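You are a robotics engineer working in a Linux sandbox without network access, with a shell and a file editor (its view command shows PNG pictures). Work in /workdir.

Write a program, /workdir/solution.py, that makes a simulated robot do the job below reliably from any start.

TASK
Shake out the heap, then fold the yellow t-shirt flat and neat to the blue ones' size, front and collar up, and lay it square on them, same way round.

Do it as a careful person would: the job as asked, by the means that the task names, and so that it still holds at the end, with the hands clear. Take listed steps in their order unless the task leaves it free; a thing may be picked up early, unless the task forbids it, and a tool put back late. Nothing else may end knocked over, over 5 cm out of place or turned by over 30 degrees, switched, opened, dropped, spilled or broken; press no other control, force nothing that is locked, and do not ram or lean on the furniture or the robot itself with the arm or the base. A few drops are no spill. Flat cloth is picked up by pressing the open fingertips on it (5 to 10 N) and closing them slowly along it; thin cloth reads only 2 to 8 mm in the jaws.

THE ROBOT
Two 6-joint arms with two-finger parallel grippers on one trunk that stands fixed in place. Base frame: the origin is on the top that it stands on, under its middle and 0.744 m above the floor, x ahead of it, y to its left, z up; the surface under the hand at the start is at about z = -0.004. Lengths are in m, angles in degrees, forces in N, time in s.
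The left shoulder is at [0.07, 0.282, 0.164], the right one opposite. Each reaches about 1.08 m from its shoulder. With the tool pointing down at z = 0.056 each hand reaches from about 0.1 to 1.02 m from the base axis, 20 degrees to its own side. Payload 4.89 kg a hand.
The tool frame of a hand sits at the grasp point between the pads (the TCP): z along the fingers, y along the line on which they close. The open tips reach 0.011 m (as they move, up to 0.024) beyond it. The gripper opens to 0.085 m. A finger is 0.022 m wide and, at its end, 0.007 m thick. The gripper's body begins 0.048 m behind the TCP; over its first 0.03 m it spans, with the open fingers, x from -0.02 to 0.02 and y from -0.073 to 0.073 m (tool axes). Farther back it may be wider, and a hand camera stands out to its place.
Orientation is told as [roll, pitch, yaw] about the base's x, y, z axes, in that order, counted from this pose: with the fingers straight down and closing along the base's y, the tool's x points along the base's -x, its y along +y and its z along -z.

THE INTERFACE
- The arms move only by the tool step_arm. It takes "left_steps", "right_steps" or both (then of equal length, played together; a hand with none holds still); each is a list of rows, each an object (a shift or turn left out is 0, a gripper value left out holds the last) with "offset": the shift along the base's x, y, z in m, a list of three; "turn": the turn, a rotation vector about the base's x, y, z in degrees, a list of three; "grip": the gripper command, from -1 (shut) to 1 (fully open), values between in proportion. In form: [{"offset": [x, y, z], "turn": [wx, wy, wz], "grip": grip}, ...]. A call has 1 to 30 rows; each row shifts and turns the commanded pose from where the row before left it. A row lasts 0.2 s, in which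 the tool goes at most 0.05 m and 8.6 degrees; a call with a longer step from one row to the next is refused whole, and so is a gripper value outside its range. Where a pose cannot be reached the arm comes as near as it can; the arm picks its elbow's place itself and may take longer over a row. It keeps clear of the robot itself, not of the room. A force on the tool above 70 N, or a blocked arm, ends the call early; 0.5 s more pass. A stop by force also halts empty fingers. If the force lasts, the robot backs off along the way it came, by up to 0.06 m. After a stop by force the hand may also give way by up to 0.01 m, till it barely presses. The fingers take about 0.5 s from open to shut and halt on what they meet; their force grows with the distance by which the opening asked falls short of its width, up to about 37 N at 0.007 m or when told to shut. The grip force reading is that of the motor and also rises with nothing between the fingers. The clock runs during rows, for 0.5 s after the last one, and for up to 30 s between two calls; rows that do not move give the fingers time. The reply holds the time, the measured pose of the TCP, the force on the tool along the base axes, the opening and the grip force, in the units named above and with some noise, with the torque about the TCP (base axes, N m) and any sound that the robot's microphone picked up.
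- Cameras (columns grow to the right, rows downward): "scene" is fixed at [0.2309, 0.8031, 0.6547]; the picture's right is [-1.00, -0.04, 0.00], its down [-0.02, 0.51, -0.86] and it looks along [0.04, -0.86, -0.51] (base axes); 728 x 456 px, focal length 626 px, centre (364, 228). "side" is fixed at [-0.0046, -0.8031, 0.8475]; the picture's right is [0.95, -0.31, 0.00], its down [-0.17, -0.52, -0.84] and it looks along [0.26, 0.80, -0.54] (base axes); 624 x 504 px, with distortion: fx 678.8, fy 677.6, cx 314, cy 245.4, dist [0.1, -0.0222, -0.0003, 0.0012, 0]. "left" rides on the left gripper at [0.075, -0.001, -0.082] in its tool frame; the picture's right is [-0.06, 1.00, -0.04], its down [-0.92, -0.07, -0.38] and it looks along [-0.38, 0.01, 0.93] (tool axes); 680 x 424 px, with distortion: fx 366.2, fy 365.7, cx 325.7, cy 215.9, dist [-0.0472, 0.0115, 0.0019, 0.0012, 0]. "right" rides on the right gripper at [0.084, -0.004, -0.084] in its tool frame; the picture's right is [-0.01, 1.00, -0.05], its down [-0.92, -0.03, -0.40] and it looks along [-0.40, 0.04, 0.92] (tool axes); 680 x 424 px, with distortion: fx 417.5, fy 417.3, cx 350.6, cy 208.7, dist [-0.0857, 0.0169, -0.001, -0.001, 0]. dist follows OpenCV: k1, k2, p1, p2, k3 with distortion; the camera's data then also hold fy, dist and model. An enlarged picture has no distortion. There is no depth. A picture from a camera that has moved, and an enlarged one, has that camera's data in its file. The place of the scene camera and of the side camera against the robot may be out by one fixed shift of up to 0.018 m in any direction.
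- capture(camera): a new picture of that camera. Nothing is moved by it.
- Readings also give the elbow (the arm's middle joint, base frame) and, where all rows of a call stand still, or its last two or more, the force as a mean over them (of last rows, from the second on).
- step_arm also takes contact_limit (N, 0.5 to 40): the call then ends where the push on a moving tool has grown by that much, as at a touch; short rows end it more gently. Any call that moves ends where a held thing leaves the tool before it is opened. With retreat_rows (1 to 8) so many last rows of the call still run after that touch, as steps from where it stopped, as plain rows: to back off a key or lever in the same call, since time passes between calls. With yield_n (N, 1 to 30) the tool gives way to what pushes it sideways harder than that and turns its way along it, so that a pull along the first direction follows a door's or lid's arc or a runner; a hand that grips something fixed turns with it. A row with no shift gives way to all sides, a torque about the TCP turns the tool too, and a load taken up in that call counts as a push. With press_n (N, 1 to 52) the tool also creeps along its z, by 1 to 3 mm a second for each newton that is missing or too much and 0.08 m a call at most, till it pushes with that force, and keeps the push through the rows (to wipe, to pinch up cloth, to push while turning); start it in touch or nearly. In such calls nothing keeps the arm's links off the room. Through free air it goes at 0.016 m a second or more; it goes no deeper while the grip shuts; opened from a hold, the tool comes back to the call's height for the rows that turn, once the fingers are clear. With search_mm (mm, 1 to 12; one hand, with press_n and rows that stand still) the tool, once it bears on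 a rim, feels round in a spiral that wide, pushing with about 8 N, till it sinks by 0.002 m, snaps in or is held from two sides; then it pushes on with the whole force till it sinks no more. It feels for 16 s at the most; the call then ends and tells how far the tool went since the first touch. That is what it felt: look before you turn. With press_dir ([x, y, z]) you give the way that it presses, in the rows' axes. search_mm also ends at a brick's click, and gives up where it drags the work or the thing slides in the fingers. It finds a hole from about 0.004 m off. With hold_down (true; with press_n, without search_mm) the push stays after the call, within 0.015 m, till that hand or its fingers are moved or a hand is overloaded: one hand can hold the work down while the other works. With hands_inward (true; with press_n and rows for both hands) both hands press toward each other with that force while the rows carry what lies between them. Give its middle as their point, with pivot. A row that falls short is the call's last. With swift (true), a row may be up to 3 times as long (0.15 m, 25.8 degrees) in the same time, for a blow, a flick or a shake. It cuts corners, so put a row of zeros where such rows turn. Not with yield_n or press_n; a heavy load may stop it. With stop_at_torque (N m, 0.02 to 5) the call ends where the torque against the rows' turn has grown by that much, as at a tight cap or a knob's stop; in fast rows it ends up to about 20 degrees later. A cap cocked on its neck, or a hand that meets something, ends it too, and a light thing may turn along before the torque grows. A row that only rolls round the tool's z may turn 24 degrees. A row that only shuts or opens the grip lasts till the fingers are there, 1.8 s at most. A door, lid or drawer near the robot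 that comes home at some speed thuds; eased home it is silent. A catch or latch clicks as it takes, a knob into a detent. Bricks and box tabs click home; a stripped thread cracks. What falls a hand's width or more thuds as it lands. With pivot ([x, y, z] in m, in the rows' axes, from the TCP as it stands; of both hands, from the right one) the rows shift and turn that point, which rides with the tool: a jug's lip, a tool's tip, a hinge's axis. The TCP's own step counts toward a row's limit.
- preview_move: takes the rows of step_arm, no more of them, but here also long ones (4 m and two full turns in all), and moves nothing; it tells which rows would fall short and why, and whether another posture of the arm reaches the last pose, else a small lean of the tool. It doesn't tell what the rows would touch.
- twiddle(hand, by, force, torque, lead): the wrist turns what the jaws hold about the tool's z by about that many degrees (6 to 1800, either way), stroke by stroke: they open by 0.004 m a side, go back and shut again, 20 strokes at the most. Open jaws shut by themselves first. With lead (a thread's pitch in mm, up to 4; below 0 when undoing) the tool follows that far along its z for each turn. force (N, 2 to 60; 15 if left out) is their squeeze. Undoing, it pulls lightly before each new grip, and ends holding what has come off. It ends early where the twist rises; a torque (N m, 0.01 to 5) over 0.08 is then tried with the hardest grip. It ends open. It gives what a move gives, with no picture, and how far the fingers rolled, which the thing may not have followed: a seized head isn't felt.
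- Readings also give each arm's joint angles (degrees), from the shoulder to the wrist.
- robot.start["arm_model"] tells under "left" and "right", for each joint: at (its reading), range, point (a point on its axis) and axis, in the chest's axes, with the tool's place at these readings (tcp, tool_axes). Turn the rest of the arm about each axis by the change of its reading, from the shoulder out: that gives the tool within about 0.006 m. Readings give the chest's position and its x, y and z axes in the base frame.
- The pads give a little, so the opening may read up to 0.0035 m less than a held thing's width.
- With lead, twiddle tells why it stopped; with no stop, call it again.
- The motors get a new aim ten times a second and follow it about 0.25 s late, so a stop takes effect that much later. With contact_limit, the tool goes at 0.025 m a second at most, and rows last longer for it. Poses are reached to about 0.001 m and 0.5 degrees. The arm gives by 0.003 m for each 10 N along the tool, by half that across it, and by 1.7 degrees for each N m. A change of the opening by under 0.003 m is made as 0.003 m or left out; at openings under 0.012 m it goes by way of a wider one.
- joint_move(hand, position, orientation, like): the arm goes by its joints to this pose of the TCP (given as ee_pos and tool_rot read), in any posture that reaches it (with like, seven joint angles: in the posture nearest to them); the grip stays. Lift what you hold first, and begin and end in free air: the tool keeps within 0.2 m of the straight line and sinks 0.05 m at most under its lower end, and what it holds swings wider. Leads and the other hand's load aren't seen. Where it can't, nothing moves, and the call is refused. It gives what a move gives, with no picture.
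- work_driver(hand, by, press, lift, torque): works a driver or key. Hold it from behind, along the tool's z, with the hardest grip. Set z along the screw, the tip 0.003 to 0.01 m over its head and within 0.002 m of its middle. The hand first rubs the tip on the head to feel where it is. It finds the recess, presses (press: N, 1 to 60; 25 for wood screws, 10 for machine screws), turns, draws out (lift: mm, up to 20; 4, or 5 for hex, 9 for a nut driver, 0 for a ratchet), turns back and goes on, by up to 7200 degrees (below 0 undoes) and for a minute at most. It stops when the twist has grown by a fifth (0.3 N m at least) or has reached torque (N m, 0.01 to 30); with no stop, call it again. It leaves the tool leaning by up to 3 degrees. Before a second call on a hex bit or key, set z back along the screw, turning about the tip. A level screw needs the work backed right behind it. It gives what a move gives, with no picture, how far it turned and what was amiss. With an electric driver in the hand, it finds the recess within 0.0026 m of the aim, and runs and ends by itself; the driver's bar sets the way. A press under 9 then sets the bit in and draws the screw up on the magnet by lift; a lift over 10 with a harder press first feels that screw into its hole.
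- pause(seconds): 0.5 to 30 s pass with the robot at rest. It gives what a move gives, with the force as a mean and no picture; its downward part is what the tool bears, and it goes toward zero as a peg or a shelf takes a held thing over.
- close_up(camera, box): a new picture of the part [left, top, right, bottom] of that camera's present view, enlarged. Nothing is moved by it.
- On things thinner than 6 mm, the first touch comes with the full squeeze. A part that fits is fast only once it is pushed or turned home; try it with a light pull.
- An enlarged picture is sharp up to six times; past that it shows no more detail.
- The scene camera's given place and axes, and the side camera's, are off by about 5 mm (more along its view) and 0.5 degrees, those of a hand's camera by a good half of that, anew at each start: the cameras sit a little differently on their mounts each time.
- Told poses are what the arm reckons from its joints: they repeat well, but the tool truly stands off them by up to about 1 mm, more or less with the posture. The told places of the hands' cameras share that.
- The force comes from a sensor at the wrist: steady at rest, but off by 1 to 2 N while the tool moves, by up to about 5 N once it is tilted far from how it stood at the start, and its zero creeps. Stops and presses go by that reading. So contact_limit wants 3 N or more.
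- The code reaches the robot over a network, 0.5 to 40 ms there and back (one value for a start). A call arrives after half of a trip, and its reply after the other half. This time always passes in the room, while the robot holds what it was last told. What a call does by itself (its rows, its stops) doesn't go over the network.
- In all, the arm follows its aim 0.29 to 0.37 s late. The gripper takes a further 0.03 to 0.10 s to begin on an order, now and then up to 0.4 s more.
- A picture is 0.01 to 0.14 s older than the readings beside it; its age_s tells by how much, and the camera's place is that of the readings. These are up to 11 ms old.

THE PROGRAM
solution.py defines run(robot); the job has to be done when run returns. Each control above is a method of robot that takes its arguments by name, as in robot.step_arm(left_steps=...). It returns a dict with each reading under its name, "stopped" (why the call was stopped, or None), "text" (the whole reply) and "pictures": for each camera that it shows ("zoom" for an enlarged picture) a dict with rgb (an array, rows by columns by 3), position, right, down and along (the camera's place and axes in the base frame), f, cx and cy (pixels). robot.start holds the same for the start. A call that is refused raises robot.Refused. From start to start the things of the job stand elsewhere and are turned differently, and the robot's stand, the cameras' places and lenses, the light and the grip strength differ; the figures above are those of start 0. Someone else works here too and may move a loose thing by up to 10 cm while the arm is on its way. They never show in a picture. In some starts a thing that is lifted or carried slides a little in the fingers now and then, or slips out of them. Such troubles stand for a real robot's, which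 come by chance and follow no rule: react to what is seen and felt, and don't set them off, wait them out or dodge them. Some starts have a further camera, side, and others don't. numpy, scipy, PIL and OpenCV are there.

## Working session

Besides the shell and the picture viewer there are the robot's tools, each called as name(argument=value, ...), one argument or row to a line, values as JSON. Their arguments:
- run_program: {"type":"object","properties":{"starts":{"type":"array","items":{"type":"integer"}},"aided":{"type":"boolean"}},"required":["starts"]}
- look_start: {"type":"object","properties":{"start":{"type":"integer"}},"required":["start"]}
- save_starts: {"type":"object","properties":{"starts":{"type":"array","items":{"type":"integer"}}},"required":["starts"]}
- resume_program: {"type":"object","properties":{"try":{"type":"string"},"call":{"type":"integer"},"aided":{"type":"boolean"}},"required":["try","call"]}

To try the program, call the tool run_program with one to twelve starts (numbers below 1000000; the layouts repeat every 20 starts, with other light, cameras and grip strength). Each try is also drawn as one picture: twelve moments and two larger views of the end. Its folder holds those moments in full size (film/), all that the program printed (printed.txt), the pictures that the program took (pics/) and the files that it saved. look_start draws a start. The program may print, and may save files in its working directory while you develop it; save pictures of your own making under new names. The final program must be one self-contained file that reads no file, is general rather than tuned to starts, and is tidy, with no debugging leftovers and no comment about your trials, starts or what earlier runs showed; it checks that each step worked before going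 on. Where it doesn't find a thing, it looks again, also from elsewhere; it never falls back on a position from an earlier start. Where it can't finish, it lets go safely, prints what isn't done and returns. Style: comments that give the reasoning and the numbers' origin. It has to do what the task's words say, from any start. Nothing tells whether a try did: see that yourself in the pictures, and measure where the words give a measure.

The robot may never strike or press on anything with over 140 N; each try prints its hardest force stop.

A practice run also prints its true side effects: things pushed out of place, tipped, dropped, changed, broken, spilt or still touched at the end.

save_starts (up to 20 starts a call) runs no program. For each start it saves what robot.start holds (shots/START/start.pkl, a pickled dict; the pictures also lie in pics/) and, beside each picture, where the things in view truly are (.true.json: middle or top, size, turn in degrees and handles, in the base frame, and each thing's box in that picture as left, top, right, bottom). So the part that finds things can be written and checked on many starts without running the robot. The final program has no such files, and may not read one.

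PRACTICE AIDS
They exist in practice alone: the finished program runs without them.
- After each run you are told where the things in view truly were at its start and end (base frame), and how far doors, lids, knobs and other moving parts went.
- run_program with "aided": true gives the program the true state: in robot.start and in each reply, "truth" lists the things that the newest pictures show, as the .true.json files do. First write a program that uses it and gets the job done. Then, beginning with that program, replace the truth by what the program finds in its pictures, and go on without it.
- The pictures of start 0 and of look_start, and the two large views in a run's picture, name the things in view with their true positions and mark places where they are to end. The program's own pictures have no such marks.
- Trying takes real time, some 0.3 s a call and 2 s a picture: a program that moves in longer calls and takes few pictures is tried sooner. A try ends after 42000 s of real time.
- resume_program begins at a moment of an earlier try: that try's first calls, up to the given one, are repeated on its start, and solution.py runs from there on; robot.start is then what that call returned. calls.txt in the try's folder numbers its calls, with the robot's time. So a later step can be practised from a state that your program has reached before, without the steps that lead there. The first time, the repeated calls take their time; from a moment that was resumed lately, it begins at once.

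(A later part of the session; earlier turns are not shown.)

```bash
cd /workdir && cat src/44_shirt.py src/45_room.py src/46_shape.py src/47_checks.py src/70_eyes.py
```

```text
# ---------------------------------------------------------------------------- finding the shirt

def rough_patch(view, table, grain, warm):
    """The wood may have the shirt's own colour, but it is smooth along its grain, and cloth is mottled.
    Gives the roughest patch on the table, which reaches about 1.5 cm beyond the cloth."""
    bend = blur(np.sqrt(view.rgb[..., :2].mean(-1)), 1.7)  # the root evens out the camera's noise
    for _ in range(2):
        bend = np.dstack(np.gradient(bend)) @ np.float32(grain)
    bend, inner = np.abs(bend - blur(bend, 4)), grow(table, -4)
    bend /= np.percentile(blur(bend, 5)[inner & ~view.clipped], 20)  # now 1 stands for that noise
    rough = (local_mean(np.minimum(bend, 3.5), inner, 3.5) > 1.85) & table
    count, labels = cv2.connectedComponents(grow(grow(filled(grow(grow(rough, 2), -2)), -8), 8).astype(np.uint8))
    # Glare is rough too, but it is pale and lacks the hard edges of folds and hems.
    hard = np.bincount(labels[(labels > 0) & (bend > 8) & warm & inner], minlength=count)
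    return (labels == hard.argmax()) & (hard.max() > 100)


def best_region(votes, relief, trusted):
    """The region that gathers the most votes for the length of its rim. A cell of rim costs 1, but
    next to nothing where a trusted relief rises steeply inward. Solved by Chambolle and Pock's iteration."""
    def slopes(image):
        return np.stack([np.roll(image, -1, axis) - image for axis in (0, 1)])

    rise = slopes(relief) * trusted
    rise *= 0.96 / np.sqrt(1 + (rise ** 2).sum(0))
    share = ahead = np.float32(votes > 0)
    flow = np.zeros_like(rise)
    for _ in range(500):
        flow += 0.25 * slopes(ahead)
        flow /= np.maximum(1, cv2.magnitude(*flow))
        push = flow - rise
        gain = votes + push[0] - np.roll(push[0], 1, 0) + push[1] - np.roll(push[1], 1, 1)
        share, before = np.clip(share + 0.5 * gain, 0, 1), share
        ahead = 2 * share - before
    return share > 0.5


def cloth_hue(colours, cloth, wood):
    """For each cell, how far its hue lies toward that of the nearby cloth from halfway to that of
    the nearby wood, and how far those two lie apart; both in units of their scatter."""
    cloth = cloth & (np.abs(colours - np.median(colours[cloth], 0))[..., 1:].max(-1) < 0.3)  # not the print
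    means = [np.dstack([local_mean(colours[..., i], mask, cells) for i in range(3)])
             for mask, cells in ((cloth, 25), (wood, 10))]
    scatter = np.cov((colours - means[0])[cloth].T) + np.cov((colours - means[1])[wood].T)
    hues = np.vstack([-scatter[0, 1:] / scatter[0, 0], np.eye(2)])  # takes out what goes with the shade
    hues = hues @ np.linalg.cholesky(np.linalg.inv(hues.T @ scatter @ hues + np.diag([0.005, 0.03]) ** 2))
    here, of_cloth, of_wood = (image @ np.float32(hues) for image in (colours, *means))
    apart = np.linalg.norm(of_cloth - of_wood, axis=-1) + 1e-6
    return np.vecdot(here - (of_cloth + of_wood) / 2, of_cloth - of_wood) / apart, apart


def find_shirt(view, table, grain):
    """The mask of the shirt within the part of the table that is in sight, or None. At its rim the
    hue may change, and the brightness always rises out of a thin shadow."""
    if (grow(table, -4) & ~view.clipped).sum() < 8000:
        return None
    colours = blur(view.colours(), 0.8)
    rough = rough_patch(view, table, grain, colours[..., 2] > 0.55)
    if not rough.any():
        return None
    box = ndimage.find_objects(np.uint8(grow(rough, 16)))[0]
    colours, rough, table, true_hue = colours[box], rough[box], table[box], ~view.clipped[box]
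    core, outer = grow(rough, -12), rough
    open_table = grow(table, -7)  # the pile and the robot's feet have thin shadows too
    for _ in range(2):
        core, ring = core & true_hue, grow(outer, 12) & ~outer & table & true_hue
        if core.sum() < 300 or ring.sum() < 300:
            return None
        hue, apart = cloth_hue(colours, core, ring)
        votes = 0.02 * np.clip(hue * apart, -6, 6) * true_hue + 0.05 * grow(rough, -5) - 0.05 * ~rough
        relief = 50 * colours[..., 0] + 1.5 * np.clip(hue, -apart / 2, apart / 2)
        shirt = best_region(np.float32(np.where(table & grow(rough, 14), votes, -1)), np.float32(relief), open_table)
        shirt = largest_part(grow(grow(filled(shirt), -2), 2))
        core, outer = grow(shirt, -6), grow(shirt, 3)
    mask = np.zeros(view.seen.shape, bool)
    mask[box] = shirt
    return mask if area_of(mask) > 0.014 else None  # half of the smallest heap


# ---------------------------------------------------------------------------- the room
# The arms stand on square plates 0.2 m wide, and the camera mast on a round foot between them.
FEET = (np.abs(np.abs(MAP_XY - [0.06, 0]) - [0, 0.42]).max(-1) < 0.104) | (np.linalg.norm(MAP_XY, axis=-1) < 0.055)


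class Room:
    """What is known of the surroundings, and how far the arms stay from them."""

    def __init__(self, wall_normal, wall_distance):
        self.wall_normal, self.wall_distance = wall_normal, wall_distance
        self.grain = perp(wall_normal)  # the wood's grain runs along the wall, to the left
        self.left_edge = BASE["left"][:2] @ self.grain + 0.1  # until it is seen: the arm stands on the table
        self.table_z = 0.0
        self.space = None  # how far each cell lies inside the bare table

    def table(self, beyond_right_arm=0.0):
        """The mask of the table's top. At the back and on the right, it is sure to reach as far as
        the robot's feet stand on it."""
        feet = np.array([BASE["left"][:2], BASE["right"][:2]])
        ahead, left = MAP_XY @ self.wall_normal, MAP_XY @ self.grain
        top = (ahead < self.wall_distance - 0.012) & (ahead > min(*feet @ self.wall_normal, 0) - 0.05)
        return top & (left < self.left_edge - 0.012) & (left > feet[1] @ self.grain - beyond_right_arm)

    def arm_clearance(self, hand, poses):
        """The balls of one arm, and its least gap to the room, the mast, itself or its limits."""
        balls, slack = arm_balls(hand, poses)
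        moving, radii = balls[:, MOVING], BALL_RADII[MOVING]
        # A framed board hangs on the wall from about 0.35 m up and stands out by 2 cm.
        wall = self.wall_distance - moving[..., :2] @ self.wall_normal - 0.02 * (moving[..., 2] > 0.3)
        wall = np.minimum(wall, self.left_edge + 0.1 - moving[..., :2] @ self.grain)  # the fridge stands there
        gaps = [slack, (wall - radii).min(1) - 0.005,
                (moving[..., 2] - radii)[:, :-2].min(1) - self.table_z,  # the fingertips may touch it
                ball_gap(moving, radii, MAST, MAST_RADII) - 0.018,
                ball_gap(balls[:, FRONT], KEEP_OUT[FRONT], balls[:, ROOT], KEEP_OUT[ROOT])]
        return balls, np.min(gaps, axis=0)

    def clearance(self, paths):
        """The least gap at each moment of both hands' paths; a path of one pose holds still."""
        (left, left_gap), (right, right_gap) = (self.arm_clearance(h, paths[h]) for h in HANDS)
        return np.minimum(np.minimum(left_gap, right_gap), arms_gap(left, right))

    def is_free(self, stances, gap=0.0):
        return self.clearance(by_hand(blend(stances, (0.03, 10.0)))).min() >= gap



# ---------------------------------------------------------------------------- the shirt's shape
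# One half of the flat shirt's outline, measured down from the back of the neck and out from the
# middle: neck, collar, shoulder, both corners of the cuff, armpit and hem. Its size is fitted.
HALF_OUTLINE = np.array([[0.003, 0.0], [-0.01, 0.05], [0.003, 0.062], [0.028, 0.138], [0.105, 0.25],
                         [0.183, 0.19], [0.163, 0.155], [0.422, 0.155]])
SHOULDER, CUFF, HEM = HALF_OUTLINE[[3, 4, 7]]
OUTLINE = np.vstack([HALF_OUTLINE * [1, -1], HALF_OUTLINE[:0:-1]])
# down leads from the neck to the hem. gaps tells for each point of RIM how far the cloth's rim
# lies outside it, and matched whether both rims run together there.
Shirt = collections.namedtuple("Shirt", "neck down size gaps matched")


def rim_points(polygon):
    """A point for each centimetre of a polygon's rim, and the outward normals there."""
    closed = np.vstack([polygon, polygon[:1]])
    way = np.r_[0, np.cumsum(np.linalg.norm(np.diff(closed, axis=0), axis=1))]
    points = np.stack([np.interp(np.arange(0.005, way[-1], 0.01), way, values) for values in closed.T], 1)
    turning = np.sign(cv2.contourArea(np.float32(polygon), oriented=True))
    return points, -turning * perp(unit(np.roll(points, -1, 0) - np.roll(points, 1, 0)))


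RIM, RIM_NORMALS = rim_points(OUTLINE)


def on_shirt(shirt, points):
    return placed(np.multiply(points, shirt.size), shirt.neck, shirt.down)


def fit_shirt(mask):
    """The flat outline, placed so that it follows as much of the mask's rim as it can. What is
    folded over doesn't match, and is left out. Rim points that face the same way vote for a place."""
    points, normals = rim_points(outline(mask))
    depth, centre = blur(depth_inside(mask), 1.0), RIM.mean(0)
    guesses = []
    for turn in range(0, 360, 5):
        i, j = np.nonzero(normals @ placed(RIM_NORMALS, 0, direction(turn)).T > 0.95)
        shifts = points[i] - points.mean(0) - placed(RIM - centre, 0, direction(turn))[j]
        votes = blur(np.histogram2d(*shifts.T, 41, [(-0.205, 0.205)] * 2)[0], 1.0)
        peak = np.array(np.unravel_index(votes.argmax(), votes.shape)) * 0.01 - 0.2
        guesses.append([votes.max(), *(points.mean(0) + peak), turn, 1.0])
    guesses = np.array(guesses)
    guesses = guesses[guesses[:, 0] == ndimage.maximum_filter1d(guesses[:, 0], 5, mode="wrap")]

    def rim_for(x):
        return placed((RIM - centre) * x[3], x[:2], direction(x[2]))

    def refined(guess):
        def misses(x):
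            return np.append(np.arctan(sample(depth, rim_for(x)) / 0.008), (x[3] - 1) / 0.025)

        x = optimize.least_squares(misses, guess, x_scale=[0.01, 0.01, 3, 0.03], diff_step=1e-4, max_nfev=25).x
        rim, down = rim_for(x), direction(x[2])
        near = np.linalg.norm(rim[:, None] - points, axis=-1) < 0.015
        matched = (near & (placed(RIM_NORMALS, 0, down) @ normals.T > 0.8)).any(1)
        beyond = (mask & ~polygon_mask(rim)).sum() * CELL ** 2
        shirt = Shirt(placed(-centre * x[3], x[:2], down), down, x[3], sample(depth, rim), matched)
        return 0.01 * matched.sum() - 15 * beyond, shirt

    return max((refined(guess[1:]) for guess in guesses[np.argsort(-guesses[:, 0])[:6]]), key=lambda fit: fit[0])[1]


def worst_gap(shirt, point, radius):
    """How far the rim strays from the outline round this point, on either side of the shirt."""
    return np.abs(shirt.gaps[np.linalg.norm(np.c_[RIM[:, 0], np.abs(RIM[:, 1])] - point, axis=1) < radius]).max()


def print_of(view, mask):
    """The places of the picture on the shirt's front, where it is white or blue."""
    warmth = blur(view.colours()[..., 2], 1.0)
    return MAP_XY[grow((warmth < 0.3 * np.median(warmth[mask])) & grow(mask, -3), -1)]


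def front_is_up(view, mask, shirt):
    return (np.linalg.norm(print_of(view, mask) - on_shirt(shirt, [0.11, 0]), axis=1) < 0.06).sum() > 30


def rim_near(mask, point, out, reach=0.04):
    """Where a line through the point leaves the cloth, within the reach on either side of it."""
    line = point + np.arange(-reach, reach, 0.001)[:, None] * out
    inside = sample(mask.astype(np.float32), line) > 0.5
    if not inside.any():
        raise Failed("the shirt's rim isn't where its shape has it")
    return line[inside][-1]


def tips_of(mask):
    """The corners that stand out from the mask, as (place, outward direction, angle in degrees)."""
    rim, cells = rim_points(outline(mask))[0], MAP_XY[mask]
    near = np.linalg.norm(rim[:, None] - cells, axis=-1) < 0.04
    angles = 360 * near.sum(1) * CELL ** 2 / (math.pi * 0.04 ** 2)
    chosen = np.flatnonzero((angles == ndimage.minimum_filter1d(angles, 7, mode="wrap")) & (angles < 170))
    outs = [unit(rim[i] - cells[near[i]].mean(0)) for i in chosen]
    return [(rim_near(mask, rim[i], out, 0.015), out, angles[i]) for i, out in zip(chosen, outs)]


# ---------------------------------------------------------------------------- judging the work

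def crease_area(view, mask, darkness):
    """The area of the narrow shadows that pleats cast, where they are darker by this share."""
    shadows = cv2.morphologyEx(blur(view.colours()[..., 0], 2.0), cv2.MORPH_BLACKHAT, disc(10))
    hues = blur(view.colours()[..., 1:], 1.0)
    printed = grow(np.abs(hues - np.median(hues[mask], 0)) @ [1.0, 0.4] > 0.4, -2)
    return area_of((shadows > darkness) & grow(mask & ~printed, -8))


def tuck_of(mask, shirt, side):
    """How much of the sleeve on this side is turned under."""
    cuff, out = on_shirt(shirt, CUFF * [1, side]), side * perp(shirt.down)
    return (cuff - rim_near(mask, cuff, out, 0.15)) @ out


def lies_flat(view, mask, shirt, lays):
    """Whether the shirt lies smooth on its front, with its sleeves out. A cuff that is turned under
    ends up inside the folds, so less is asked of the sleeves with each lay that hasn't freed it."""
    body = np.abs(RIM[:, 1]) < HEM[1] + 0.001
    across = (outline(mask) - shirt.neck) @ perp(shirt.down)
    seamless = polygon_mask(on_shirt(shirt, [[0.03, -0.11], [0.03, 0.11], [0.39, 0.11], [0.39, -0.11]]))
    return (not front_is_up(view, mask, shirt)
            and shirt.matched[body].mean() >= 0.8 and np.abs(shirt.gaps[body]).max() <= 0.015 + 0.0015 * lays
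            and min(across.max(), -across.min()) >= 0.195 - 0.004 * lays
            and crease_area(view, mask & seamless, 0.2) < 0.0006 + 0.0004 * lays)  # a pleat makes 20 square cm


def folded_square(view, mask, expected, tolerance, finished=True):
    """The Parcel of a shirt that is folded to the expected size, and evenly about the expected middle
    line. Raises Failed if it isn't. Before the last fold, an error in the length is yet to be halved,
    the hem is narrower than the collar's end, and the sleeves cast shadows."""
    parcel = fit_parcel(mask, expected.up)
    if max(abs(parcel.length - expected.length) / (1 if finished else 2), abs(parcel.width - expected.width)) > tolerance:
        raise Failed(f"the folded shirt measures {parcel.length:.3f} by {parcel.width:.3f} m, "
                     f"not {expected.length:.3f} by {expected.width:.3f} m")
    if abs((parcel.middle - expected.middle) @ perp(expected.up)) > tolerance:
        raise Failed("the folded shirt lies too far to one side")
    if (mask & ~polygon_mask(corners_of(parcel, 0.013))).any():  # the task allows 1.5 cm
        raise Failed("something sticks out of the folded shirt")
    if area_of(mask) < (0.9 if finished else 0.86) * parcel.length * parcel.width:  # the shoulders leave 5 % empty
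        raise Failed("the folded shirt isn't square")
    if finished and crease_area(view, mask, 0.25) > tolerance / 12:  # a crumpled hem makes 40 square cm
        raise Failed("the folded shirt isn't smooth")
    return parcel


def find_collar(view, mask, parcel):
    """The middle of a folded shirt's neck. Its band draws two dark arcs, 1.5 cm apart and up to 12 cm wide."""
    lines = cv2.morphologyEx(blur(view.colours()[..., 0], 0.7), cv2.MORPH_BLACKHAT, disc(3))
    lines = blur(np.minimum(lines, 0.15) * grow(mask, -3), 1.0)
    u = np.linspace(-1, 1, 25)
    arcs = np.vstack([np.c_[depth * (u * u - 1), half * u] for depth, half in ((0.036, 0.047), (0.052, 0.06))])
    necks = np.array(list(itertools.product(parcel.length / 2 + np.arange(-10, 11) * CELL, np.arange(-30, 31) * CELL)))
    darkness = sample(lines, placed(necks[:, None] + arcs, parcel.middle, parcel.up)).mean(1)
    return placed(necks[darkness.argmax()], parcel.middle, parcel.up)


def check_on_pile(view, mask, pile, tolerance):
    """Raises Failed unless the shirt lies as the task asks."""
    top = folded_square(view, mask, pile, tolerance)
    if np.abs((corners_of(top) - corners_of(pile)) @ np.transpose([pile.up, perp(pile.up)])).max() > tolerance:
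        raise Failed("the shirt's edges are off those of the pile")
    if len(print_of(view, mask)) < 30:
        raise Failed("the shirt's front isn't on top")
    neck = find_collar(view, mask, top)
    if max(abs((neck - parcel.middle) @ perp(parcel.up)) for parcel in (top, pile)) > tolerance:
        raise Failed("the collar isn't in the middle")




# ---------------------------------------------------------------------------- looking round

def hull_of(points, extra):
    """The convex polygon round these points, wider by extra all round."""
    points = cv2.convexHull(np.float32(points)) + extra * direction(np.arange(0, 360, 45))
    return cv2.convexHull(np.float32(points).reshape(-1, 2))[:, 0].astype(float)


class Observer(Hands):
    """Finds the table, the pile and the shirt with the hands' cameras."""

    def __init__(self, robot):
        super().__init__(robot)
        self.first_stance = self.stance
        self.cameras = {h: HandCamera(robot.start["pictures"][h], now) for h, now in by_hand(self.stance).items()}
        self.camera_errors = {hand: np.zeros(3) for hand in HANDS}  # from the told place to the true one, in tool axes
        self.pile, self.pile_moved = None, False
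        self.shirt_area = None  # points that span the place where the shirt should lie now

    def view_from(self, hand, stance, height=0.0):
        self.travel(stance, 0.12, {hand: FULL_OPEN})
        picture, poses = self.robot.capture(camera=hand)["pictures"][hand], by_hand(self.measured())
        place = picture["position"] + tool_axes(poses[hand]) @ self.camera_errors[hand]
        return View(dict(picture, position=place), hand, poses, self.room.table_z + height)

    def look(self, points, height=0.004, extra=0.035):
        """A View of the place that these points span, or None if no camera can be brought over it."""
        hand, stance = plan_look(self.room, self.cameras, self.stance, hull_of(points, extra))
        return hand and self.view_from(hand, stance, height)

    def calibrate(self, hand, xy):
        """A camera's error shifts all that it sees one way, and the other way once it is turned half round."""
        stances = plan_half_turn(self.room, self.cameras[hand], hand, self.stance, xy)
        if stances is not None:
            one, other = (self.view_from(hand, stance) for stance in stances)
            self.camera_errors[hand] += shift_between(one, other) / 2 @ tool_axes(one.poses[hand])[:2]

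    def search(self, what, find, expected, height):
        """Looks where a thing is expected, then over the whole table, until a view shows all of it."""
        areas = [[(x, y - 0.15), (x, y + 0.15), (x + 0.3, y)] for y in (0.0, -0.35, 0.35) for x in (0.03, 0.3)]
        for area in areas if expected is None else [expected] + areas:
            found = []
            while len(found) < 3:
                view = self.look(area, height, 0.035 + 0.015 * len(found))
                mask = view and find(view)
                if mask is None:
                    break
                area = outline(mask)
                if (sample(np.float32(grow(view.seen, -7) | grow(FEET, 20)), area) < 0.5).sum() < 8:
                    return view, mask
                found.append((view, mask))
            if found:
                return max(found, key=lambda sight: sight[1].sum())
        raise Failed(f"{what} is nowhere to be seen")

    def shirt_in(self, view):
        table = self.room.table(0.25) & view.seen
        table &= ~grow(grow(FEET, 6) & (blur(view.colours()[..., 2], 1.0) < 0.3), 3)  # bare metal isn't warm
        blue = find_blue(view, table)
        # The print on the yellow shirt has some blue too, but no patch of it is 5 cm across.
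        pile = blue & (grow(grow(blue, -12), 24) | polygon_mask(corners_of(self.pile, 0.03)))
        self.pile_moved |= area_of(pile & (self.room.space > 0.04)) > 0.001
        return find_shirt(view, table & ~grow(pile, 3), self.room.grain)

    def pile_in(self, view):
        mask = filled(largest_part(find_blue(view, self.room.table(0.3) & view.seen & ~FEET)))
        return mask if area_of(mask) > 0.01 else None  # far more than the blue in the print

    def find_the_shirt(self, height=0.004):
        view, mask = self.search("the yellow shirt", self.shirt_in, self.shirt_area, height)
        self.shirt_area = outline(mask)
        if self.pile_moved:
            with contextlib.suppress(Failed):
                self.find_the_pile()
            # As long as the shirt may hide a part of the pile, its new place isn't known for sure.
            self.pile_moved = (mask & polygon_mask(corners_of(self.pile, 0.01))).any()
        return view, mask

    def find_the_pile(self):
        expected = None if self.pile is None else corners_of(self.pile)
        self.pile = fit_pile(*self.search("the blue pile", self.pile_in, expected, PILE_HEIGHT))
        self.room.space = depth_inside(self.room.table() & ~FEET & ~polygon_mask(corners_of(self.pile)))

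    def find_the_table(self):
        """The wall shows in the hands' first pictures. A look into the far left corner confirms it,
        and shows where the table ends on the left."""
        views = [View(self.cameras[hand].picture, hand, by_hand(self.first_stance), 0.0) for hand in HANDS]
        normal, distance, length = find_table_edge(views, np.arange(-50, 50, 0.5))
        if length < 0.1:  # too little of it is in sight, so only the place of the hands is known to be free
            normal, distance = direction(0.0), self.first_stance[:, 0].max() + 0.1
        self.room = Room(normal, distance)
        corner = self.look(placed([[distance, 0.2], [distance, 0.6], [0.3, 0.6]], 0, normal), 0.0)
        views += [corner] if corner else []
        normal, distance, length = find_table_edge(views, np.arange(-50, 50, 0.5))
        if length >= 0.1:
            self.room = Room(normal, distance)
        _, distance, length = find_table_edge(views, [heading(self.room.grain)])
        if length >= 0.05:
            self.room.left_edge = max(self.room.left_edge, distance)

    def touch_the_table(self, shirt_mask):
        """Feels the table's height, at a bare spot near the shirt."""
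        bare = MAP_XY[::10, ::10][np.minimum(self.room.space, -depth_inside(shirt_mask))[::10, ::10] > 0.09]
        for spot in bare[np.argsort(np.linalg.norm(bare - WORK_MIDDLE, axis=1))]:
            hand = "left" if spot[1] > 0 else "right"
            # The stand's height varies by 1 cm, so the tips go from 1.6 cm over its level to as far under it.
            way = [pose(spot, tip_reach(0.04) + z, heading(spot - BASE[hand][:2])) for z in (0.04, 0.016, -0.016)]
            stances = with_idle_hand(self.room, hand, way, self.stance)
            if stances is not None and self.room.is_free(stances[:2], MARGIN):
                self.travel(stances[0], 0.16, {hand: 0.04})
                self.follow(stances[1:2])
                self.play(blend(stances[1:], (0.004, 1.0)), hands=[hand], contact_limit=4.0)
                if self.reading["stopped"]:
                    self.room.table_z = by_hand(self.stance)[hand][2] - tip_reach(0.04)
                    self.follow(stances[:1])
                    return
                self.follow(stances[:1])
        raise Failed("the table's top can't be felt")

    def survey(self):
        self.find_the_table()
        self.find_the_pile()
        self.touch_the_table(self.find_the_shirt()[1])
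        for hand in HANDS:
            self.calibrate(hand, self.shirt_area.mean(0))
```

```bash
cd /workdir && cat src/50_motion.py src/55_plan.py src/57_look.py src/67_places.py
```

```text
# ---------------------------------------------------------------------------- moving
# Both hands' poses go together as a "stance", an array of 2 by 6, left first.
PLAIN_ROW = (0.048, 8.3)  # m and degrees a row, just inside step_arm's limits
TRAVEL_ROW = (0.1, 20.0)  # in swift calls
CARRY_ROW = (0.085, 16.0)
LAY_ROW = (0.06, 12.0)
FOLD_ROW = (0.042, 12.0)
# Easy poses all round each arm's base, for a hand to wait in or to pass through.
RESTS = {hand: np.array([pose(BASE[hand][:2] + radius * direction(a), z, a) for radius in (0.3, 0.4, 0.5)
                         for a in range(-90, 91, 20) for z in (0.25, 0.4, 0.55)]) for hand in HANDS}


def grip_for(opening):
    return float(np.clip(2 * opening / FULL_OPEN - 1, -1, 1))


def blend(stances, row=PLAIN_ROW):
    """The stances after each row on the straight ways from one given stance to the next."""
    out = []
    for a, b in zip(stances[:-1], stances[1:]):
        change = np.asarray(b) - a
        rows = max(np.linalg.norm(change[..., :3], axis=-1).max() / row[0],
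                   np.linalg.norm(change[..., 3:], axis=-1).max() * 1.15 / row[1])
        count = max(1, math.ceil(rows - 1e-6))
        out += [a + change * k / count for k in range(1, count + 1)]
    return np.array(out)


def by_hand(stances):
    return {hand: np.asarray(stances)[..., i, :] for i, hand in enumerate(HANDS)}


class Arms:
    """Drives both arms and keeps track of the stance that they were told to take."""

    def __init__(self, robot):
        self.robot, self.reading = robot, robot.start
        self.stance = self.measured()

    def measured(self):
        stance = []
        for hand in HANDS:
            turned = Rotation.from_euler("xyz", self.reading[hand + "_tool_rot"], degrees=True)
            wrist = turned.apply(UP)
            lean = unit(wrist[:2]) * math.degrees(math.acos(min(1.0, wrist[2])))
            upright = Rotation.from_rotvec([lean[1], -lean[0], 0], degrees=True) * turned
            joints = self.reading[hand + "_joint angles"]
            yaw = SIDE[hand] * (joints[-1] - joints[0])  # roughly; this tells which full turn is meant
            yaw += wrap(upright.as_rotvec(degrees=True)[2] - yaw)
            stance.append([*self.reading[hand + "_ee_pos"], yaw, *lean])
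        return np.array(stance)

    def upward_forces(self):
        return np.array([self.reading[hand + "_ft_force"][2] for hand in HANDS], float)

    def opening(self, hand):
        return self.reading[hand + "_opening"]

    def rows(self, stances):
        rows = {}
        for hand, path in by_hand([self.stance, *stances]).items():
            axes = tool_axes(path)
            turns = Rotation.from_matrix(axes[1:] @ axes[:-1].transpose(0, 2, 1)).as_rotvec(degrees=True)
            rows[hand + "_steps"] = [{"offset": offset.tolist(), "turn": turn.tolist()}
                                     for offset, turn in zip(np.diff(path[:, :3], axis=0), turns)]
        return rows

    def play(self, stances, openings=None, hands=HANDS, retries=2, **options):
        """One row for each stance. Raises Failed if the arms are stopped or keep falling short."""
        for first in range(0, len(stances), 30):
            part = np.array(stances[first:first + 30])
            rows = self.rows(part)
            for hand, opening in (openings or {}).items():
                for row, width in zip(rows[hand + "_steps"], np.atleast_1d(opening)[first:]):
                    row["grip"] = grip_for(width)
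            try:
                self.reading = self.robot.step_arm(**{h + "_steps": rows[h + "_steps"] for h in hands}, **options)
            except self.robot.Refused as refusal:
                raise Failed(f"a move was refused: {refusal}") from refusal
            stopped, short = self.reading["stopped"], "out of reach" in self.reading["text"]
            self.stance = self.measured() if stopped or short else part[-1]
            if short and retries and not stopped:
                # In a long row one hand may run up on the place that the other is just leaving.
                reached = first + np.abs((part - self.stance) * [1, 1, 1, 0.005, 0.005, 0.005]).sum((1, 2)).argmin()
                rest = blend([self.stance, *stances[min(reached + 1, len(stances) - 1):]], (0.02, 5.0))
                self.play(rest, {h: np.ravel(o)[-1] for h, o in (openings or {}).items()}, hands, retries - 1, **options)
            elif short or (stopped and "contact_limit" not in options):
                raise Failed(stopped or "a pose was out of reach")
            if stopped or short:
                return


def find_route(room, start, goal, floor):
    """Stances that lead from start to goal clear of everything. A hand that changes its place
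    crosses over with its TCP at the height floor or above, if it has room to rise."""
    travels = np.abs(goal - start)[:, [0, 1, 3]].max(1) > 0.005
    needed = min(0.004, room.clearance(by_hand([start, goal])).min() - 0.002)

    def free(a, b):
        return room.is_free([a, b], needed)

    def raised(stance):
        high = np.array(stance)
        high[travels, 2] = np.maximum(high[travels, 2], floor)
        return high

    # Two trees of ways grow at random from both ends until a straight move joins them.
    trees = [[[raised(end) if free(end, raised(end)) else end]] for end in (start, goal)]
    way = [trees[0][0][0], trees[1][0][0]]
    way = way if free(*way) else None
    for attempt in range(3000):
        if way:
            break
        tree, other_tree = trees[attempt % 2], trees[1 - attempt % 2]
        branch = tree[RANDOM.integers(len(tree)) * (RANDOM.random() < 0.7)]
        boldness = min(1, attempt / 60)
        aim = np.where(RANDOM.random((2, 1)) < boldness / 2, [RANDOM.choice(RESTS[h]) for h in HANDS], other_tree[0][0])
        shift = (aim - branch[-1]) * RANDOM.choice([0, 0, 0.3, 0.6, 1], (2, 1))
        shift += RANDOM.normal(size=(2, 6)) * [0.1, 0.1, 0.1, 20, 6, 6] * boldness * RANDOM.random((2, 1))
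        stance = branch[-1] + shift
        stance[:, 2] = np.maximum(stance[:, 2], floor)
        if free(branch[-1], stance):
            tree.append(branch + [stance])
            nearest = sorted(other_tree, key=lambda other: len(blend([stance, other[-1]])))[:2]
            way = next((tree[-1] + other[::-1] for other in [other_tree[0], *nearest] if free(stance, other[-1])), None)
            way = way and way[::-1 if attempt % 2 else 1]
    if not way:
        raise Failed("the arms have no free way to their next place")
    route, i = [start, way[0]], 0
    while i < len(way) - 1:
        i = next(j for j in range(len(way) - 1, i, -1) if j == i + 1 or free(way[i], way[j]))
        route.append(way[i])
    return [start] + [b for a, b in zip(route, route[1:] + [goal]) if np.abs(b - a).max() > 1e-6]


# ---------------------------------------------------------------------------- planning a move with cloth
# A "track" lists the poses of one pair of fingertips during a move: open on the cloth, shut, along
# the way, where they let go, and where they have stroked the cloth flat. The planner picks the hand
# for each track, which way round it grips, and the lean at each step that is nearest to the track's
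# and keeps the arms clear. It adds a pose drawn back from the cloth at both ends.
LEANS = np.array([lean for lean in itertools.product((0, -10, 10, -19, 19, -31, 31, -45, 45, -60, 60), repeat=2)
                  if math.hypot(*lean) <= 60], float)  # sideways, and toward the outer finger
# With this much more yaw, leaning toward a finger turns the hand just about the rim that it holds.
LEAN_YAWS = -2 * np.degrees(np.arctan(np.tan(np.radians(LEANS) / 2).prod(1)))
LEAN_CHANGES = ((LEANS[:, None] - LEANS) ** 2).sum(-1) / 40 ** 2
# Hands that are close together keep their sideways lean, or they would fan out the layers they hold.
ROLL_CHANGES = np.abs(LEANS[:, None, 0] - LEANS[:, 0]) / 3
# Both fingertips have to be near the table to pinch, so the hand may hardly lean along its jaws:
# least of all inward, which lifts the outer finger over the lowest layers of cloth.
PINCH_COSTS = np.where((LEANS[:, 1] >= -10) & (LEANS[:, 1] < 20) & (np.abs(LEANS[:, 0]) < 35),
                       np.maximum(LEANS[:, 1] / 10, -LEANS[:, 1] / 2) ** 2 + (LEANS[:, 0] / 22) ** 4, np.inf)
MARGIN = 0.006  # kept at a track's poses, so that the ways between them are clear too
SHUT_REACH = tip_reach(0.0)
RELEASE = 0.022  # the opening that frees the cloth without disturbing it
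Plan = collections.namedtuple("Plan", "cost hands stances")
# For each lean: a step's own cost, the least cost from there to the track's end, poses and balls.
Step = collections.namedtuple("Step", "costs to_go poses balls")


def from_tips(tips, openings=0.0):
    """TCP poses that bring the fingertips, with their lowest corner, to these poses."""
    poses = np.array(tips, float)
    axes = tool_axes(poses)
    poses[..., :3] -= SHUT_REACH * axes[..., 2]
    poses[..., 2] += 0.011 * np.abs(axes[..., 2, 0]) + (0.007 + openings / 2) * np.abs(axes[..., 2, 1])
    return poses


def steps_of(room, hand, track, turn, pinches, opening, changes):
    """The Steps of a track with the grip turned so far, or None if one of them can't be taken."""
    openings = np.full(len(track) + 1 + pinches, opening)
    openings[:2] += 2 * np.linalg.norm(track[1, :2] - track[0, :2]) * pinches
    openings[-2:] = RELEASE
    track = np.vstack([track[:int(pinches)], track, track[-1:]])
    tips = np.tile(track, (len(LEANS), 1, 1))
    tips[..., 3] += turn + LEAN_YAWS[:, None]
    sideways = direction(track[:, 3])
    tips[..., 4:] = LEANS[:, None, :1] * sideways + LEANS[:, None, 1:] * perp(sideways)
    misses = ((tips[..., 4:] - track[:, 4:]) ** 2).sum(-1) / 30 ** 2
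    poses = from_tips(tips, openings)
    for end in (0, -1) if pinches else (-1,):
        poses[:, end, :3] += 0.02 * UP - 0.03 * tool_axes(poses[:, end])[..., 2]
    balls, gaps = room.arm_clearance(hand, poses.reshape(-1, 6))
    balls, costs = balls.reshape(*misses.shape, -1, 3), np.where(gaps.reshape(misses.shape) >= MARGIN, misses, np.inf)
    costs[:, 0] += PINCH_COSTS if pinches else 0
    steps = []
    # The lean stays the same from coming down to shutting, and from letting go to drawing back.
    for part in np.split(np.arange(len(track)), range(3 if pinches else 1, len(track) - 2))[::-1]:
        own, later = costs[:, part].sum(1), (changes + steps[0].to_go).min(1) if steps else 0.0
        steps.insert(0, Step(own, own + later, poses[:, part], balls[:, part]))
    return steps if np.isfinite(steps[0].to_go.min()) else None


def pair_up(room, left_steps, right_steps, changes, limit):
    """Cheap leans that keep the arms apart, found step by step: (cost, stances), or None."""
    total, stances, before = 0.0, [], None
    for left, right in zip(left_steps, right_steps):
        so_far = total + (changes[before[0]][:, None] + changes[before[1]] if before else 0 * changes)
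        costs = so_far + left.to_go[:, None] + right.to_go
        order = np.argsort(costs, axis=None)[:(costs < limit).sum()]

        def apart():
            for batch in np.split(order, [1, 40, 250, 800]):
                i, j = np.unravel_index(batch, costs.shape)
                clear = arms_gap(left.balls[i], right.balls[j]).min(1) >= MARGIN
                yield from list(zip(i[clear], j[clear]))[:16:2]

        for before in apart():
            part = np.stack([left.poses[before[0]], right.poses[before[1]]], 1)
            if not stances or room.is_free([stances[-1], part[0]]):
                break
        else:
            return None
        total = so_far[before] + left.costs[before[0]] + right.costs[before[1]]
        stances += list(part)
    return total, np.array(stances)


def resting_poses(room, hand, now):
    """Where an idle hand may wait, the nearest first."""
    poses = np.vstack([RESTS[hand], now]) if now[2] > 0.15 else RESTS[hand]
    poses = poses[room.arm_clearance(hand, poses)[1] >= MARGIN]
    return poses[np.argsort(np.linalg.norm(poses[:, :3] - now[:3], axis=1))]


def with_idle_hand(room, hand, poses, stance, gap=0.08):
    """Stances for one hand's poses, with the other hand waiting well out of the way; or None."""
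    idle = OTHER[hand]
    way = blend([poses[0], *poses], (0.05, 15.0))
    balls = arm_balls(hand, way)[0]
    for rest in resting_poses(room, idle, by_hand(stance)[idle]):
        rest_balls = arm_balls(idle, rest)[0]
        over_cloth = np.linalg.norm(rest_balls[0, FRONT, None, :2] - way[:, :2], axis=-1).min() < 0.2
        if not over_cloth and arms_gap(balls, rest_balls).min() >= MARGIN and \
                ball_gap(balls, BALL_RADII, rest_balls[:, FRONT], BALL_RADII[FRONT] + gap).min() >= 0:
            return np.array([[p if h == hand else rest for h in HANDS] for p in poses])
    return None


def plan_tracks(room, tracks, stance, holders=None, limit=np.inf, opening=0.0):
    """The cheapest Plan under the limit, or None. The tracks begin with a pinch, unless the holders
    grip the cloth already, or the fingers keep an opening."""
    best, tracks, pinches = None, np.array(tracks), not (holders or opening)
    # No finger may come down on the pile or the robot's feet. Within 3.5 cm, their links may nudge the pile.
    fingers = np.concatenate([2 * tracks[:, :1] - tracks[:, 1:2], tracks], 1)
    gaps = np.where(fingers[..., 2] < room.table_z + PILE_HEIGHT, sample(room.space, fingers[..., :2]), np.inf)
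    if gaps[:, :3].min() < 0.012:
        return None
    crowding = (max(0.035 - gaps.min(), 0) / 0.01) ** 2
    limit -= crowding
    changes = LEAN_CHANGES + ROLL_CHANGES * (0 < np.linalg.norm(tracks[0, 1, :2] - tracks[-1, 1, :2]) < 0.2)
    for hands in [holders] if holders else itertools.permutations(HANDS, len(tracks)):
        ways = {}
        for hand, track in zip(hands, tracks):
            if holders:
                turns = [180.0 * round((by_hand(stance)[hand][3] - track[0, 3]) / 180)]
            else:
                middle = 180.0 * math.floor((heading(track[0, :2] - BASE[hand][:2]) - track[:, 3].mean()) / 180)
                turns = [middle, middle + 180] if all(ways.values()) else []
            ways[hand] = list(filter(None, (steps_of(room, hand, track, turn, pinches, opening, changes) for turn in turns)))
        for chosen in itertools.product(*(ways[hand] for hand in HANDS if hand in ways)):
            cost = sum(steps[0].to_go.min() for steps in chosen)
            if cost >= limit:
                continue
            if len(chosen) == 2:
                cost, stances = pair_up(room, *chosen, changes, limit) or (np.inf, None)
            else:
                poses = np.vstack([step.poses[step.to_go.argmin()] for step in chosen[0]])
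                stances = with_idle_hand(room, hands[0], poses, stance)
            if stances is not None and (len(chosen) == 2 or room.is_free(stances)):
                best, limit = Plan(cost + crowding, tuple(hands), stances), cost
    return best


def plan_near(room, tracks, stance):
    """A Plan for the tracks, or else for tracks up to 8 mm beside them, which take the cloth just
    as far by another spot; or None."""
    for distance in np.linspace(0, 0.008, 25):
        shifted = np.array(tracks)
        shifted[..., :2] += distance * direction(shifted[..., 3] + RANDOM.uniform(0, 360, (len(tracks), 1)))
        plan = plan_tracks(room, shifted, stance)
        if plan:
            return plan
    return None


# ---------------------------------------------------------------------------- where to look from

class HandCamera:
    """Foresees a hand camera's view from one of its pictures and the hand's pose at that time."""

    def __init__(self, picture, then):
        self.picture = picture
        self.place = (picture["position"] - then[:3]) @ tool_axes(then)
        self.axes = {name: picture[name] @ tool_axes(then) for name in ("right", "down", "along")}

    def at(self, tool):
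        axes = tool_axes(tool)
        return dict(self.picture, position=tool[:3] + axes @ self.place,
                    **{name: axes @ axis for name, axis in self.axes.items()})

    def aimed(self, eyes, target, yaws):
        """The hand's poses that put the camera at these places. The fingers cover the picture's
        lower corners, so the target goes a little above its middle."""
        middle = unit(self.axes["along"] - 0.1 * self.axes["down"])
        poses = np.zeros((len(eyes), 6))
        poses[:, 3] = yaws
        for _ in range(6):
            poses[:, 4:] -= perp(np.degrees(np.cross(tool_axes(poses) @ middle, unit(target - eyes))))
        poses[:, :3] = eyes - tool_axes(poses) @ self.place
        return poses


def plan_look(room, cameras, stance, area):
    """The hand and the stance that show the most of a polygon on the table, from nearly above."""
    rim = rim_points(area)[0]
    points = np.c_[rim, np.zeros(len(rim))]
    target = (points.min(0) + points.max(0)) / 2
    shifts = np.arange(-0.2, 0.21, 0.1)
    choices = np.array(list(itertools.product(shifts, shifts, (0.48, 0.56, 0.64, 0.72, 0.8), range(-150, 151, 30))))
    eyes, options = target + choices[:, :3], []
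    # A second look from where a camera stands already would only repeat the mistakes of the first.
    present = [cameras[hand].at(now)["position"] for hand, now in by_hand(stance).items()]
    repeats = np.linalg.norm((eyes[:, None] - present) * [1, 1, 0.45], axis=-1).min(1) < 0.12
    for hand, camera in cameras.items():
        poses = camera.aimed(eyes, target, choices[:, 3])
        change = poses - by_hand(stance)[hand]
        costs = (np.linalg.norm(choices[:, :2], axis=1) + 0.6 * choices[:, 2] + repeats
                 + 0.15 * np.linalg.norm(change[:, :2], axis=1) + np.abs(change[:, 3]) / 900)
        options += [(costs[i], hand, poses[i]) for i in np.flatnonzero(room.arm_clearance(hand, poses)[1] > 0.015)]
    best = (np.inf, None, None)
    for cost, hand, tool in sorted(options, key=lambda option: option[0])[:500]:
        if cost >= best[0]:
            break
        picture = cameras[hand].at(tool)
        pixels = project(picture, points).astype(np.float32)[None]

        def total(hidden):
            return cost + 20 * (1 - cv2.remap(np.uint8(~hidden), pixels, None, cv2.INTER_NEAREST).mean())

        if total(hidden_by_fingers(picture, tool)) < best[0]:
            stances = with_idle_hand(room, hand, [tool], stance, 0.15)
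            if stances is not None:
                option = (total(hidden_by_robot(picture, hand, by_hand(stances[0]))), hand, stances[0])
                best = min(best, option, key=lambda one: one[0])
    return best[1:]


def plan_half_turn(room, camera, hand, stance, xy):
    """Two stances that turn a camera half round on a spot nearly above xy; or None."""
    shifts = np.arange(-0.15, 0.16, 0.05)
    choices = np.array(list(itertools.product(shifts, shifts, [0.0], range(-240, 61, 30))))
    targets = np.append(xy, 0) + choices[:, :3]
    pairs = np.stack([camera.aimed(targets + 0.54 * UP, targets, choices[:, 3] + turn) for turn in (0, 180)], 1)
    free = (room.arm_clearance(hand, pairs.reshape(-1, 6))[1] > 0.015).reshape(-1, 2).all(1)
    order = np.argsort(np.linalg.norm(choices[:, :2], axis=1) + np.abs(choices[:, 3] + 90) / 900)
    options = (with_idle_hand(room, hand, pair, stance) for pair in pairs[order[free[order]]])
    return next((stances for stances in options if stances is not None), None)


# ---------------------------------------------------------------------------- where to lay the shirt
# The free table is hardly larger than the shirt, and both hands can work close together only in
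# some directions. So the shirt is always laid where the moves that follow are possible.
Place = collections.namedtuple("Place", "cost origin along")
LINE_LENGTH = 0.49  # the shirt's diagonal, less the bite: so far it hangs down from one corner
SPREAD_LENGTH = 0.32  # and so far from two corners that lie far apart
WORK_MIDDLE = np.array([0.38, 0.05])  # both hands reach there equally well
IMPOSSIBLE = 90.0  # the cost of a move without a plan; easy ones cost under 10


def rank_places(room, stance, footprint, moves, rounds=4, spread=60.0):
    """The Places for a footprint whose costs lie within spread of the best, in order. moves(origin, along)
    lists the tracks of the moves that are to follow. They are planned for the roomiest places of each
    direction, and in further rounds for places near the best ones."""
    rim = rim_points(np.array(footprint))[0][::2]
    middle = rim.mean(0)
    rings = np.vstack([rim - middle, 0.8 * (rim - middle)])

    def crowding(centres, turn):
        gaps = sample(room.space, centres[..., None, :] + placed(rings, 0, direction(turn))).min(-1)
        return ((np.maximum(0.05 - gaps, 0) / 0.02) ** 2 + (np.minimum(gaps, 0) / 0.006) ** 2
                + 3 * np.linalg.norm(centres - WORK_MIDDLE, axis=-1))

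    def cost_of(spot, bound):
        cost, along = crowding(spot[:2], spot[2]), direction(spot[2])
        for tracks in moves(placed(-middle, spot[:2], along), along):
            plan = cost < bound and plan_tracks(room, tracks, stance, limit=min(IMPOSSIBLE, bound - cost))
            cost += plan.cost if plan else IMPOSSIBLE
        return cost

    centres = MAP_XY[::20, ::20][room.space[::20, ::20] > 0.08].astype(float)
    roomiest = np.stack([np.insert(centres[np.argsort(crowding(centres, turn))], 2, turn, 1) for turn in range(0, 360, 15)], 1)
    spots, fresh, costs = roomiest[0], np.zeros((0, 3)), []
    scatter = np.array([0.025, 0.025, 7.0])  # about how closely the shirt can be laid
    for done in range(1, rounds + 1):
        spots = np.vstack([spots, roomiest[done % len(roomiest)], fresh])
        for spot in spots[len(costs):]:
            costs.append(cost_of(spot, min(costs, default=np.inf) + spread))
        # A place is only as good as its neighbours, since the shirt may land on any of them.
        near = np.exp(-((wrap(spots[:, None] - spots) / scatter) ** 2).sum(-1))
        means = near @ np.minimum(costs, min(costs) + IMPOSSIBLE) / near.sum(1)
        if means.min() < 6 * done:  # the harder the best place is, the longer the search goes on
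            break
        fresh = spots[np.argsort(means)[np.arange(24) ** 2 // 40]]
        fresh += scatter * RANDOM.normal(size=fresh.shape) * RANDOM.uniform(0.3, 1.2, (24, 1))
    return [Place(means[i], placed(-middle, spots[i, :2], direction(spots[i, 2])), direction(spots[i, 2]))
            for i in np.argsort(means) if costs[i] < min(costs) + spread]


def line_places(room, stance, pile):
    """For the shirt drawn out from one corner, which comes to lie at the origin."""
    def moves(origin, along):
        ends = [Hold(origin + 0.02 * along, along, BITE), Hold(origin - 0.46 * along, -along, BITE)]
        return [carrying_tracks(ends, room.table_z)]

    return rank_places(room, stance, [[0.06, 0], [-0.25, 0.09], [-0.52, 0.04], [-0.52, -0.04], [-0.25, -0.09]], moves)


def spread_places(room, stance, pile):
    """For the shirt laid down by two far corners, with the origin between them. Its hem or its
    shoulders come to lie at the other side; they are taken next."""
    def moves(origin, along):
        pairs = [[(-0.31, -0.14), (-0.31, 0.14)], [(-0.3, -0.01), (-0.13, 0.21)], [(-0.13, -0.21), (-0.3, 0.01)]]
        corners = [Hold(origin + 0.245 * out, out, BITE) for out in (perp(along), -perp(along))]
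        # The lay itself counts threefold, since only one of the three pinches is going to be needed.
        return 3 * [laying_tracks(corners, SPREAD_LENGTH, origin, along, room.table_z)] + [
            carrying_tracks([Hold(rim, perp(unit(pair[1] - pair[0])), BITE) for rim in pair], room.table_z)
            for pair in placed(pairs, origin, along)]

    half = np.array([[0, 0.21], [-0.13, 0.22], [-0.32, 0.15]])
    return rank_places(room, stance, np.vstack([half, half[::-1] * [1, -1]]), moves)


def flat_places(room, stance, pile):
    """For the flat shirt that is to be taken up once more by its hem."""
    def moves(origin, along):
        return [carrying_tracks([Hold(rim, along, BITE) for rim in placed([HEM, HEM * [1, -1]], origin, along)], room.table_z)]

    return rank_places(room, stance, OUTLINE, moves)


def strip_of(shirt, width):
    """The Parcel that the flat shirt makes once its sides are folded in."""
    return Parcel(on_shirt(shirt, [HEM[0] / 2, 0]), -shirt.down, HEM[0] * shirt.size, width)


def halved(strip):
    """The Parcel that a strip makes once its hem is folded up. The round of the fold takes 2 mm off."""
    length = (strip.length + OVERLAP) / 2 - 0.002
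    return strip._replace(middle=strip.middle + (strip.length / 2 + OVERLAP - length / 2) * strip.up, length=length)


def folding_moves(shirt, pile, table_z, mask=None):
    """The tracks of all moves from the flat shirt to the pile, as they are to be expected."""
    strip = strip_of(shirt, pile.width)
    return [half_fold_tracks(strip, table_z), stacking_tracks(halved(strip), pile, table_z),
            *(side_fold_tracks(shirt, side, pile.width, table_z, 0.0, mask) for side in (1, -1))]


def folding_places(room, stance, pile):
    """For the flat shirt that is to be folded and stacked from there."""
    def moves(origin, along):
        return folding_moves(Shirt(origin, along, 1.0, None, None), pile, room.table_z)

    return rank_places(room, stance, OUTLINE, moves, 20, 30.0)
```

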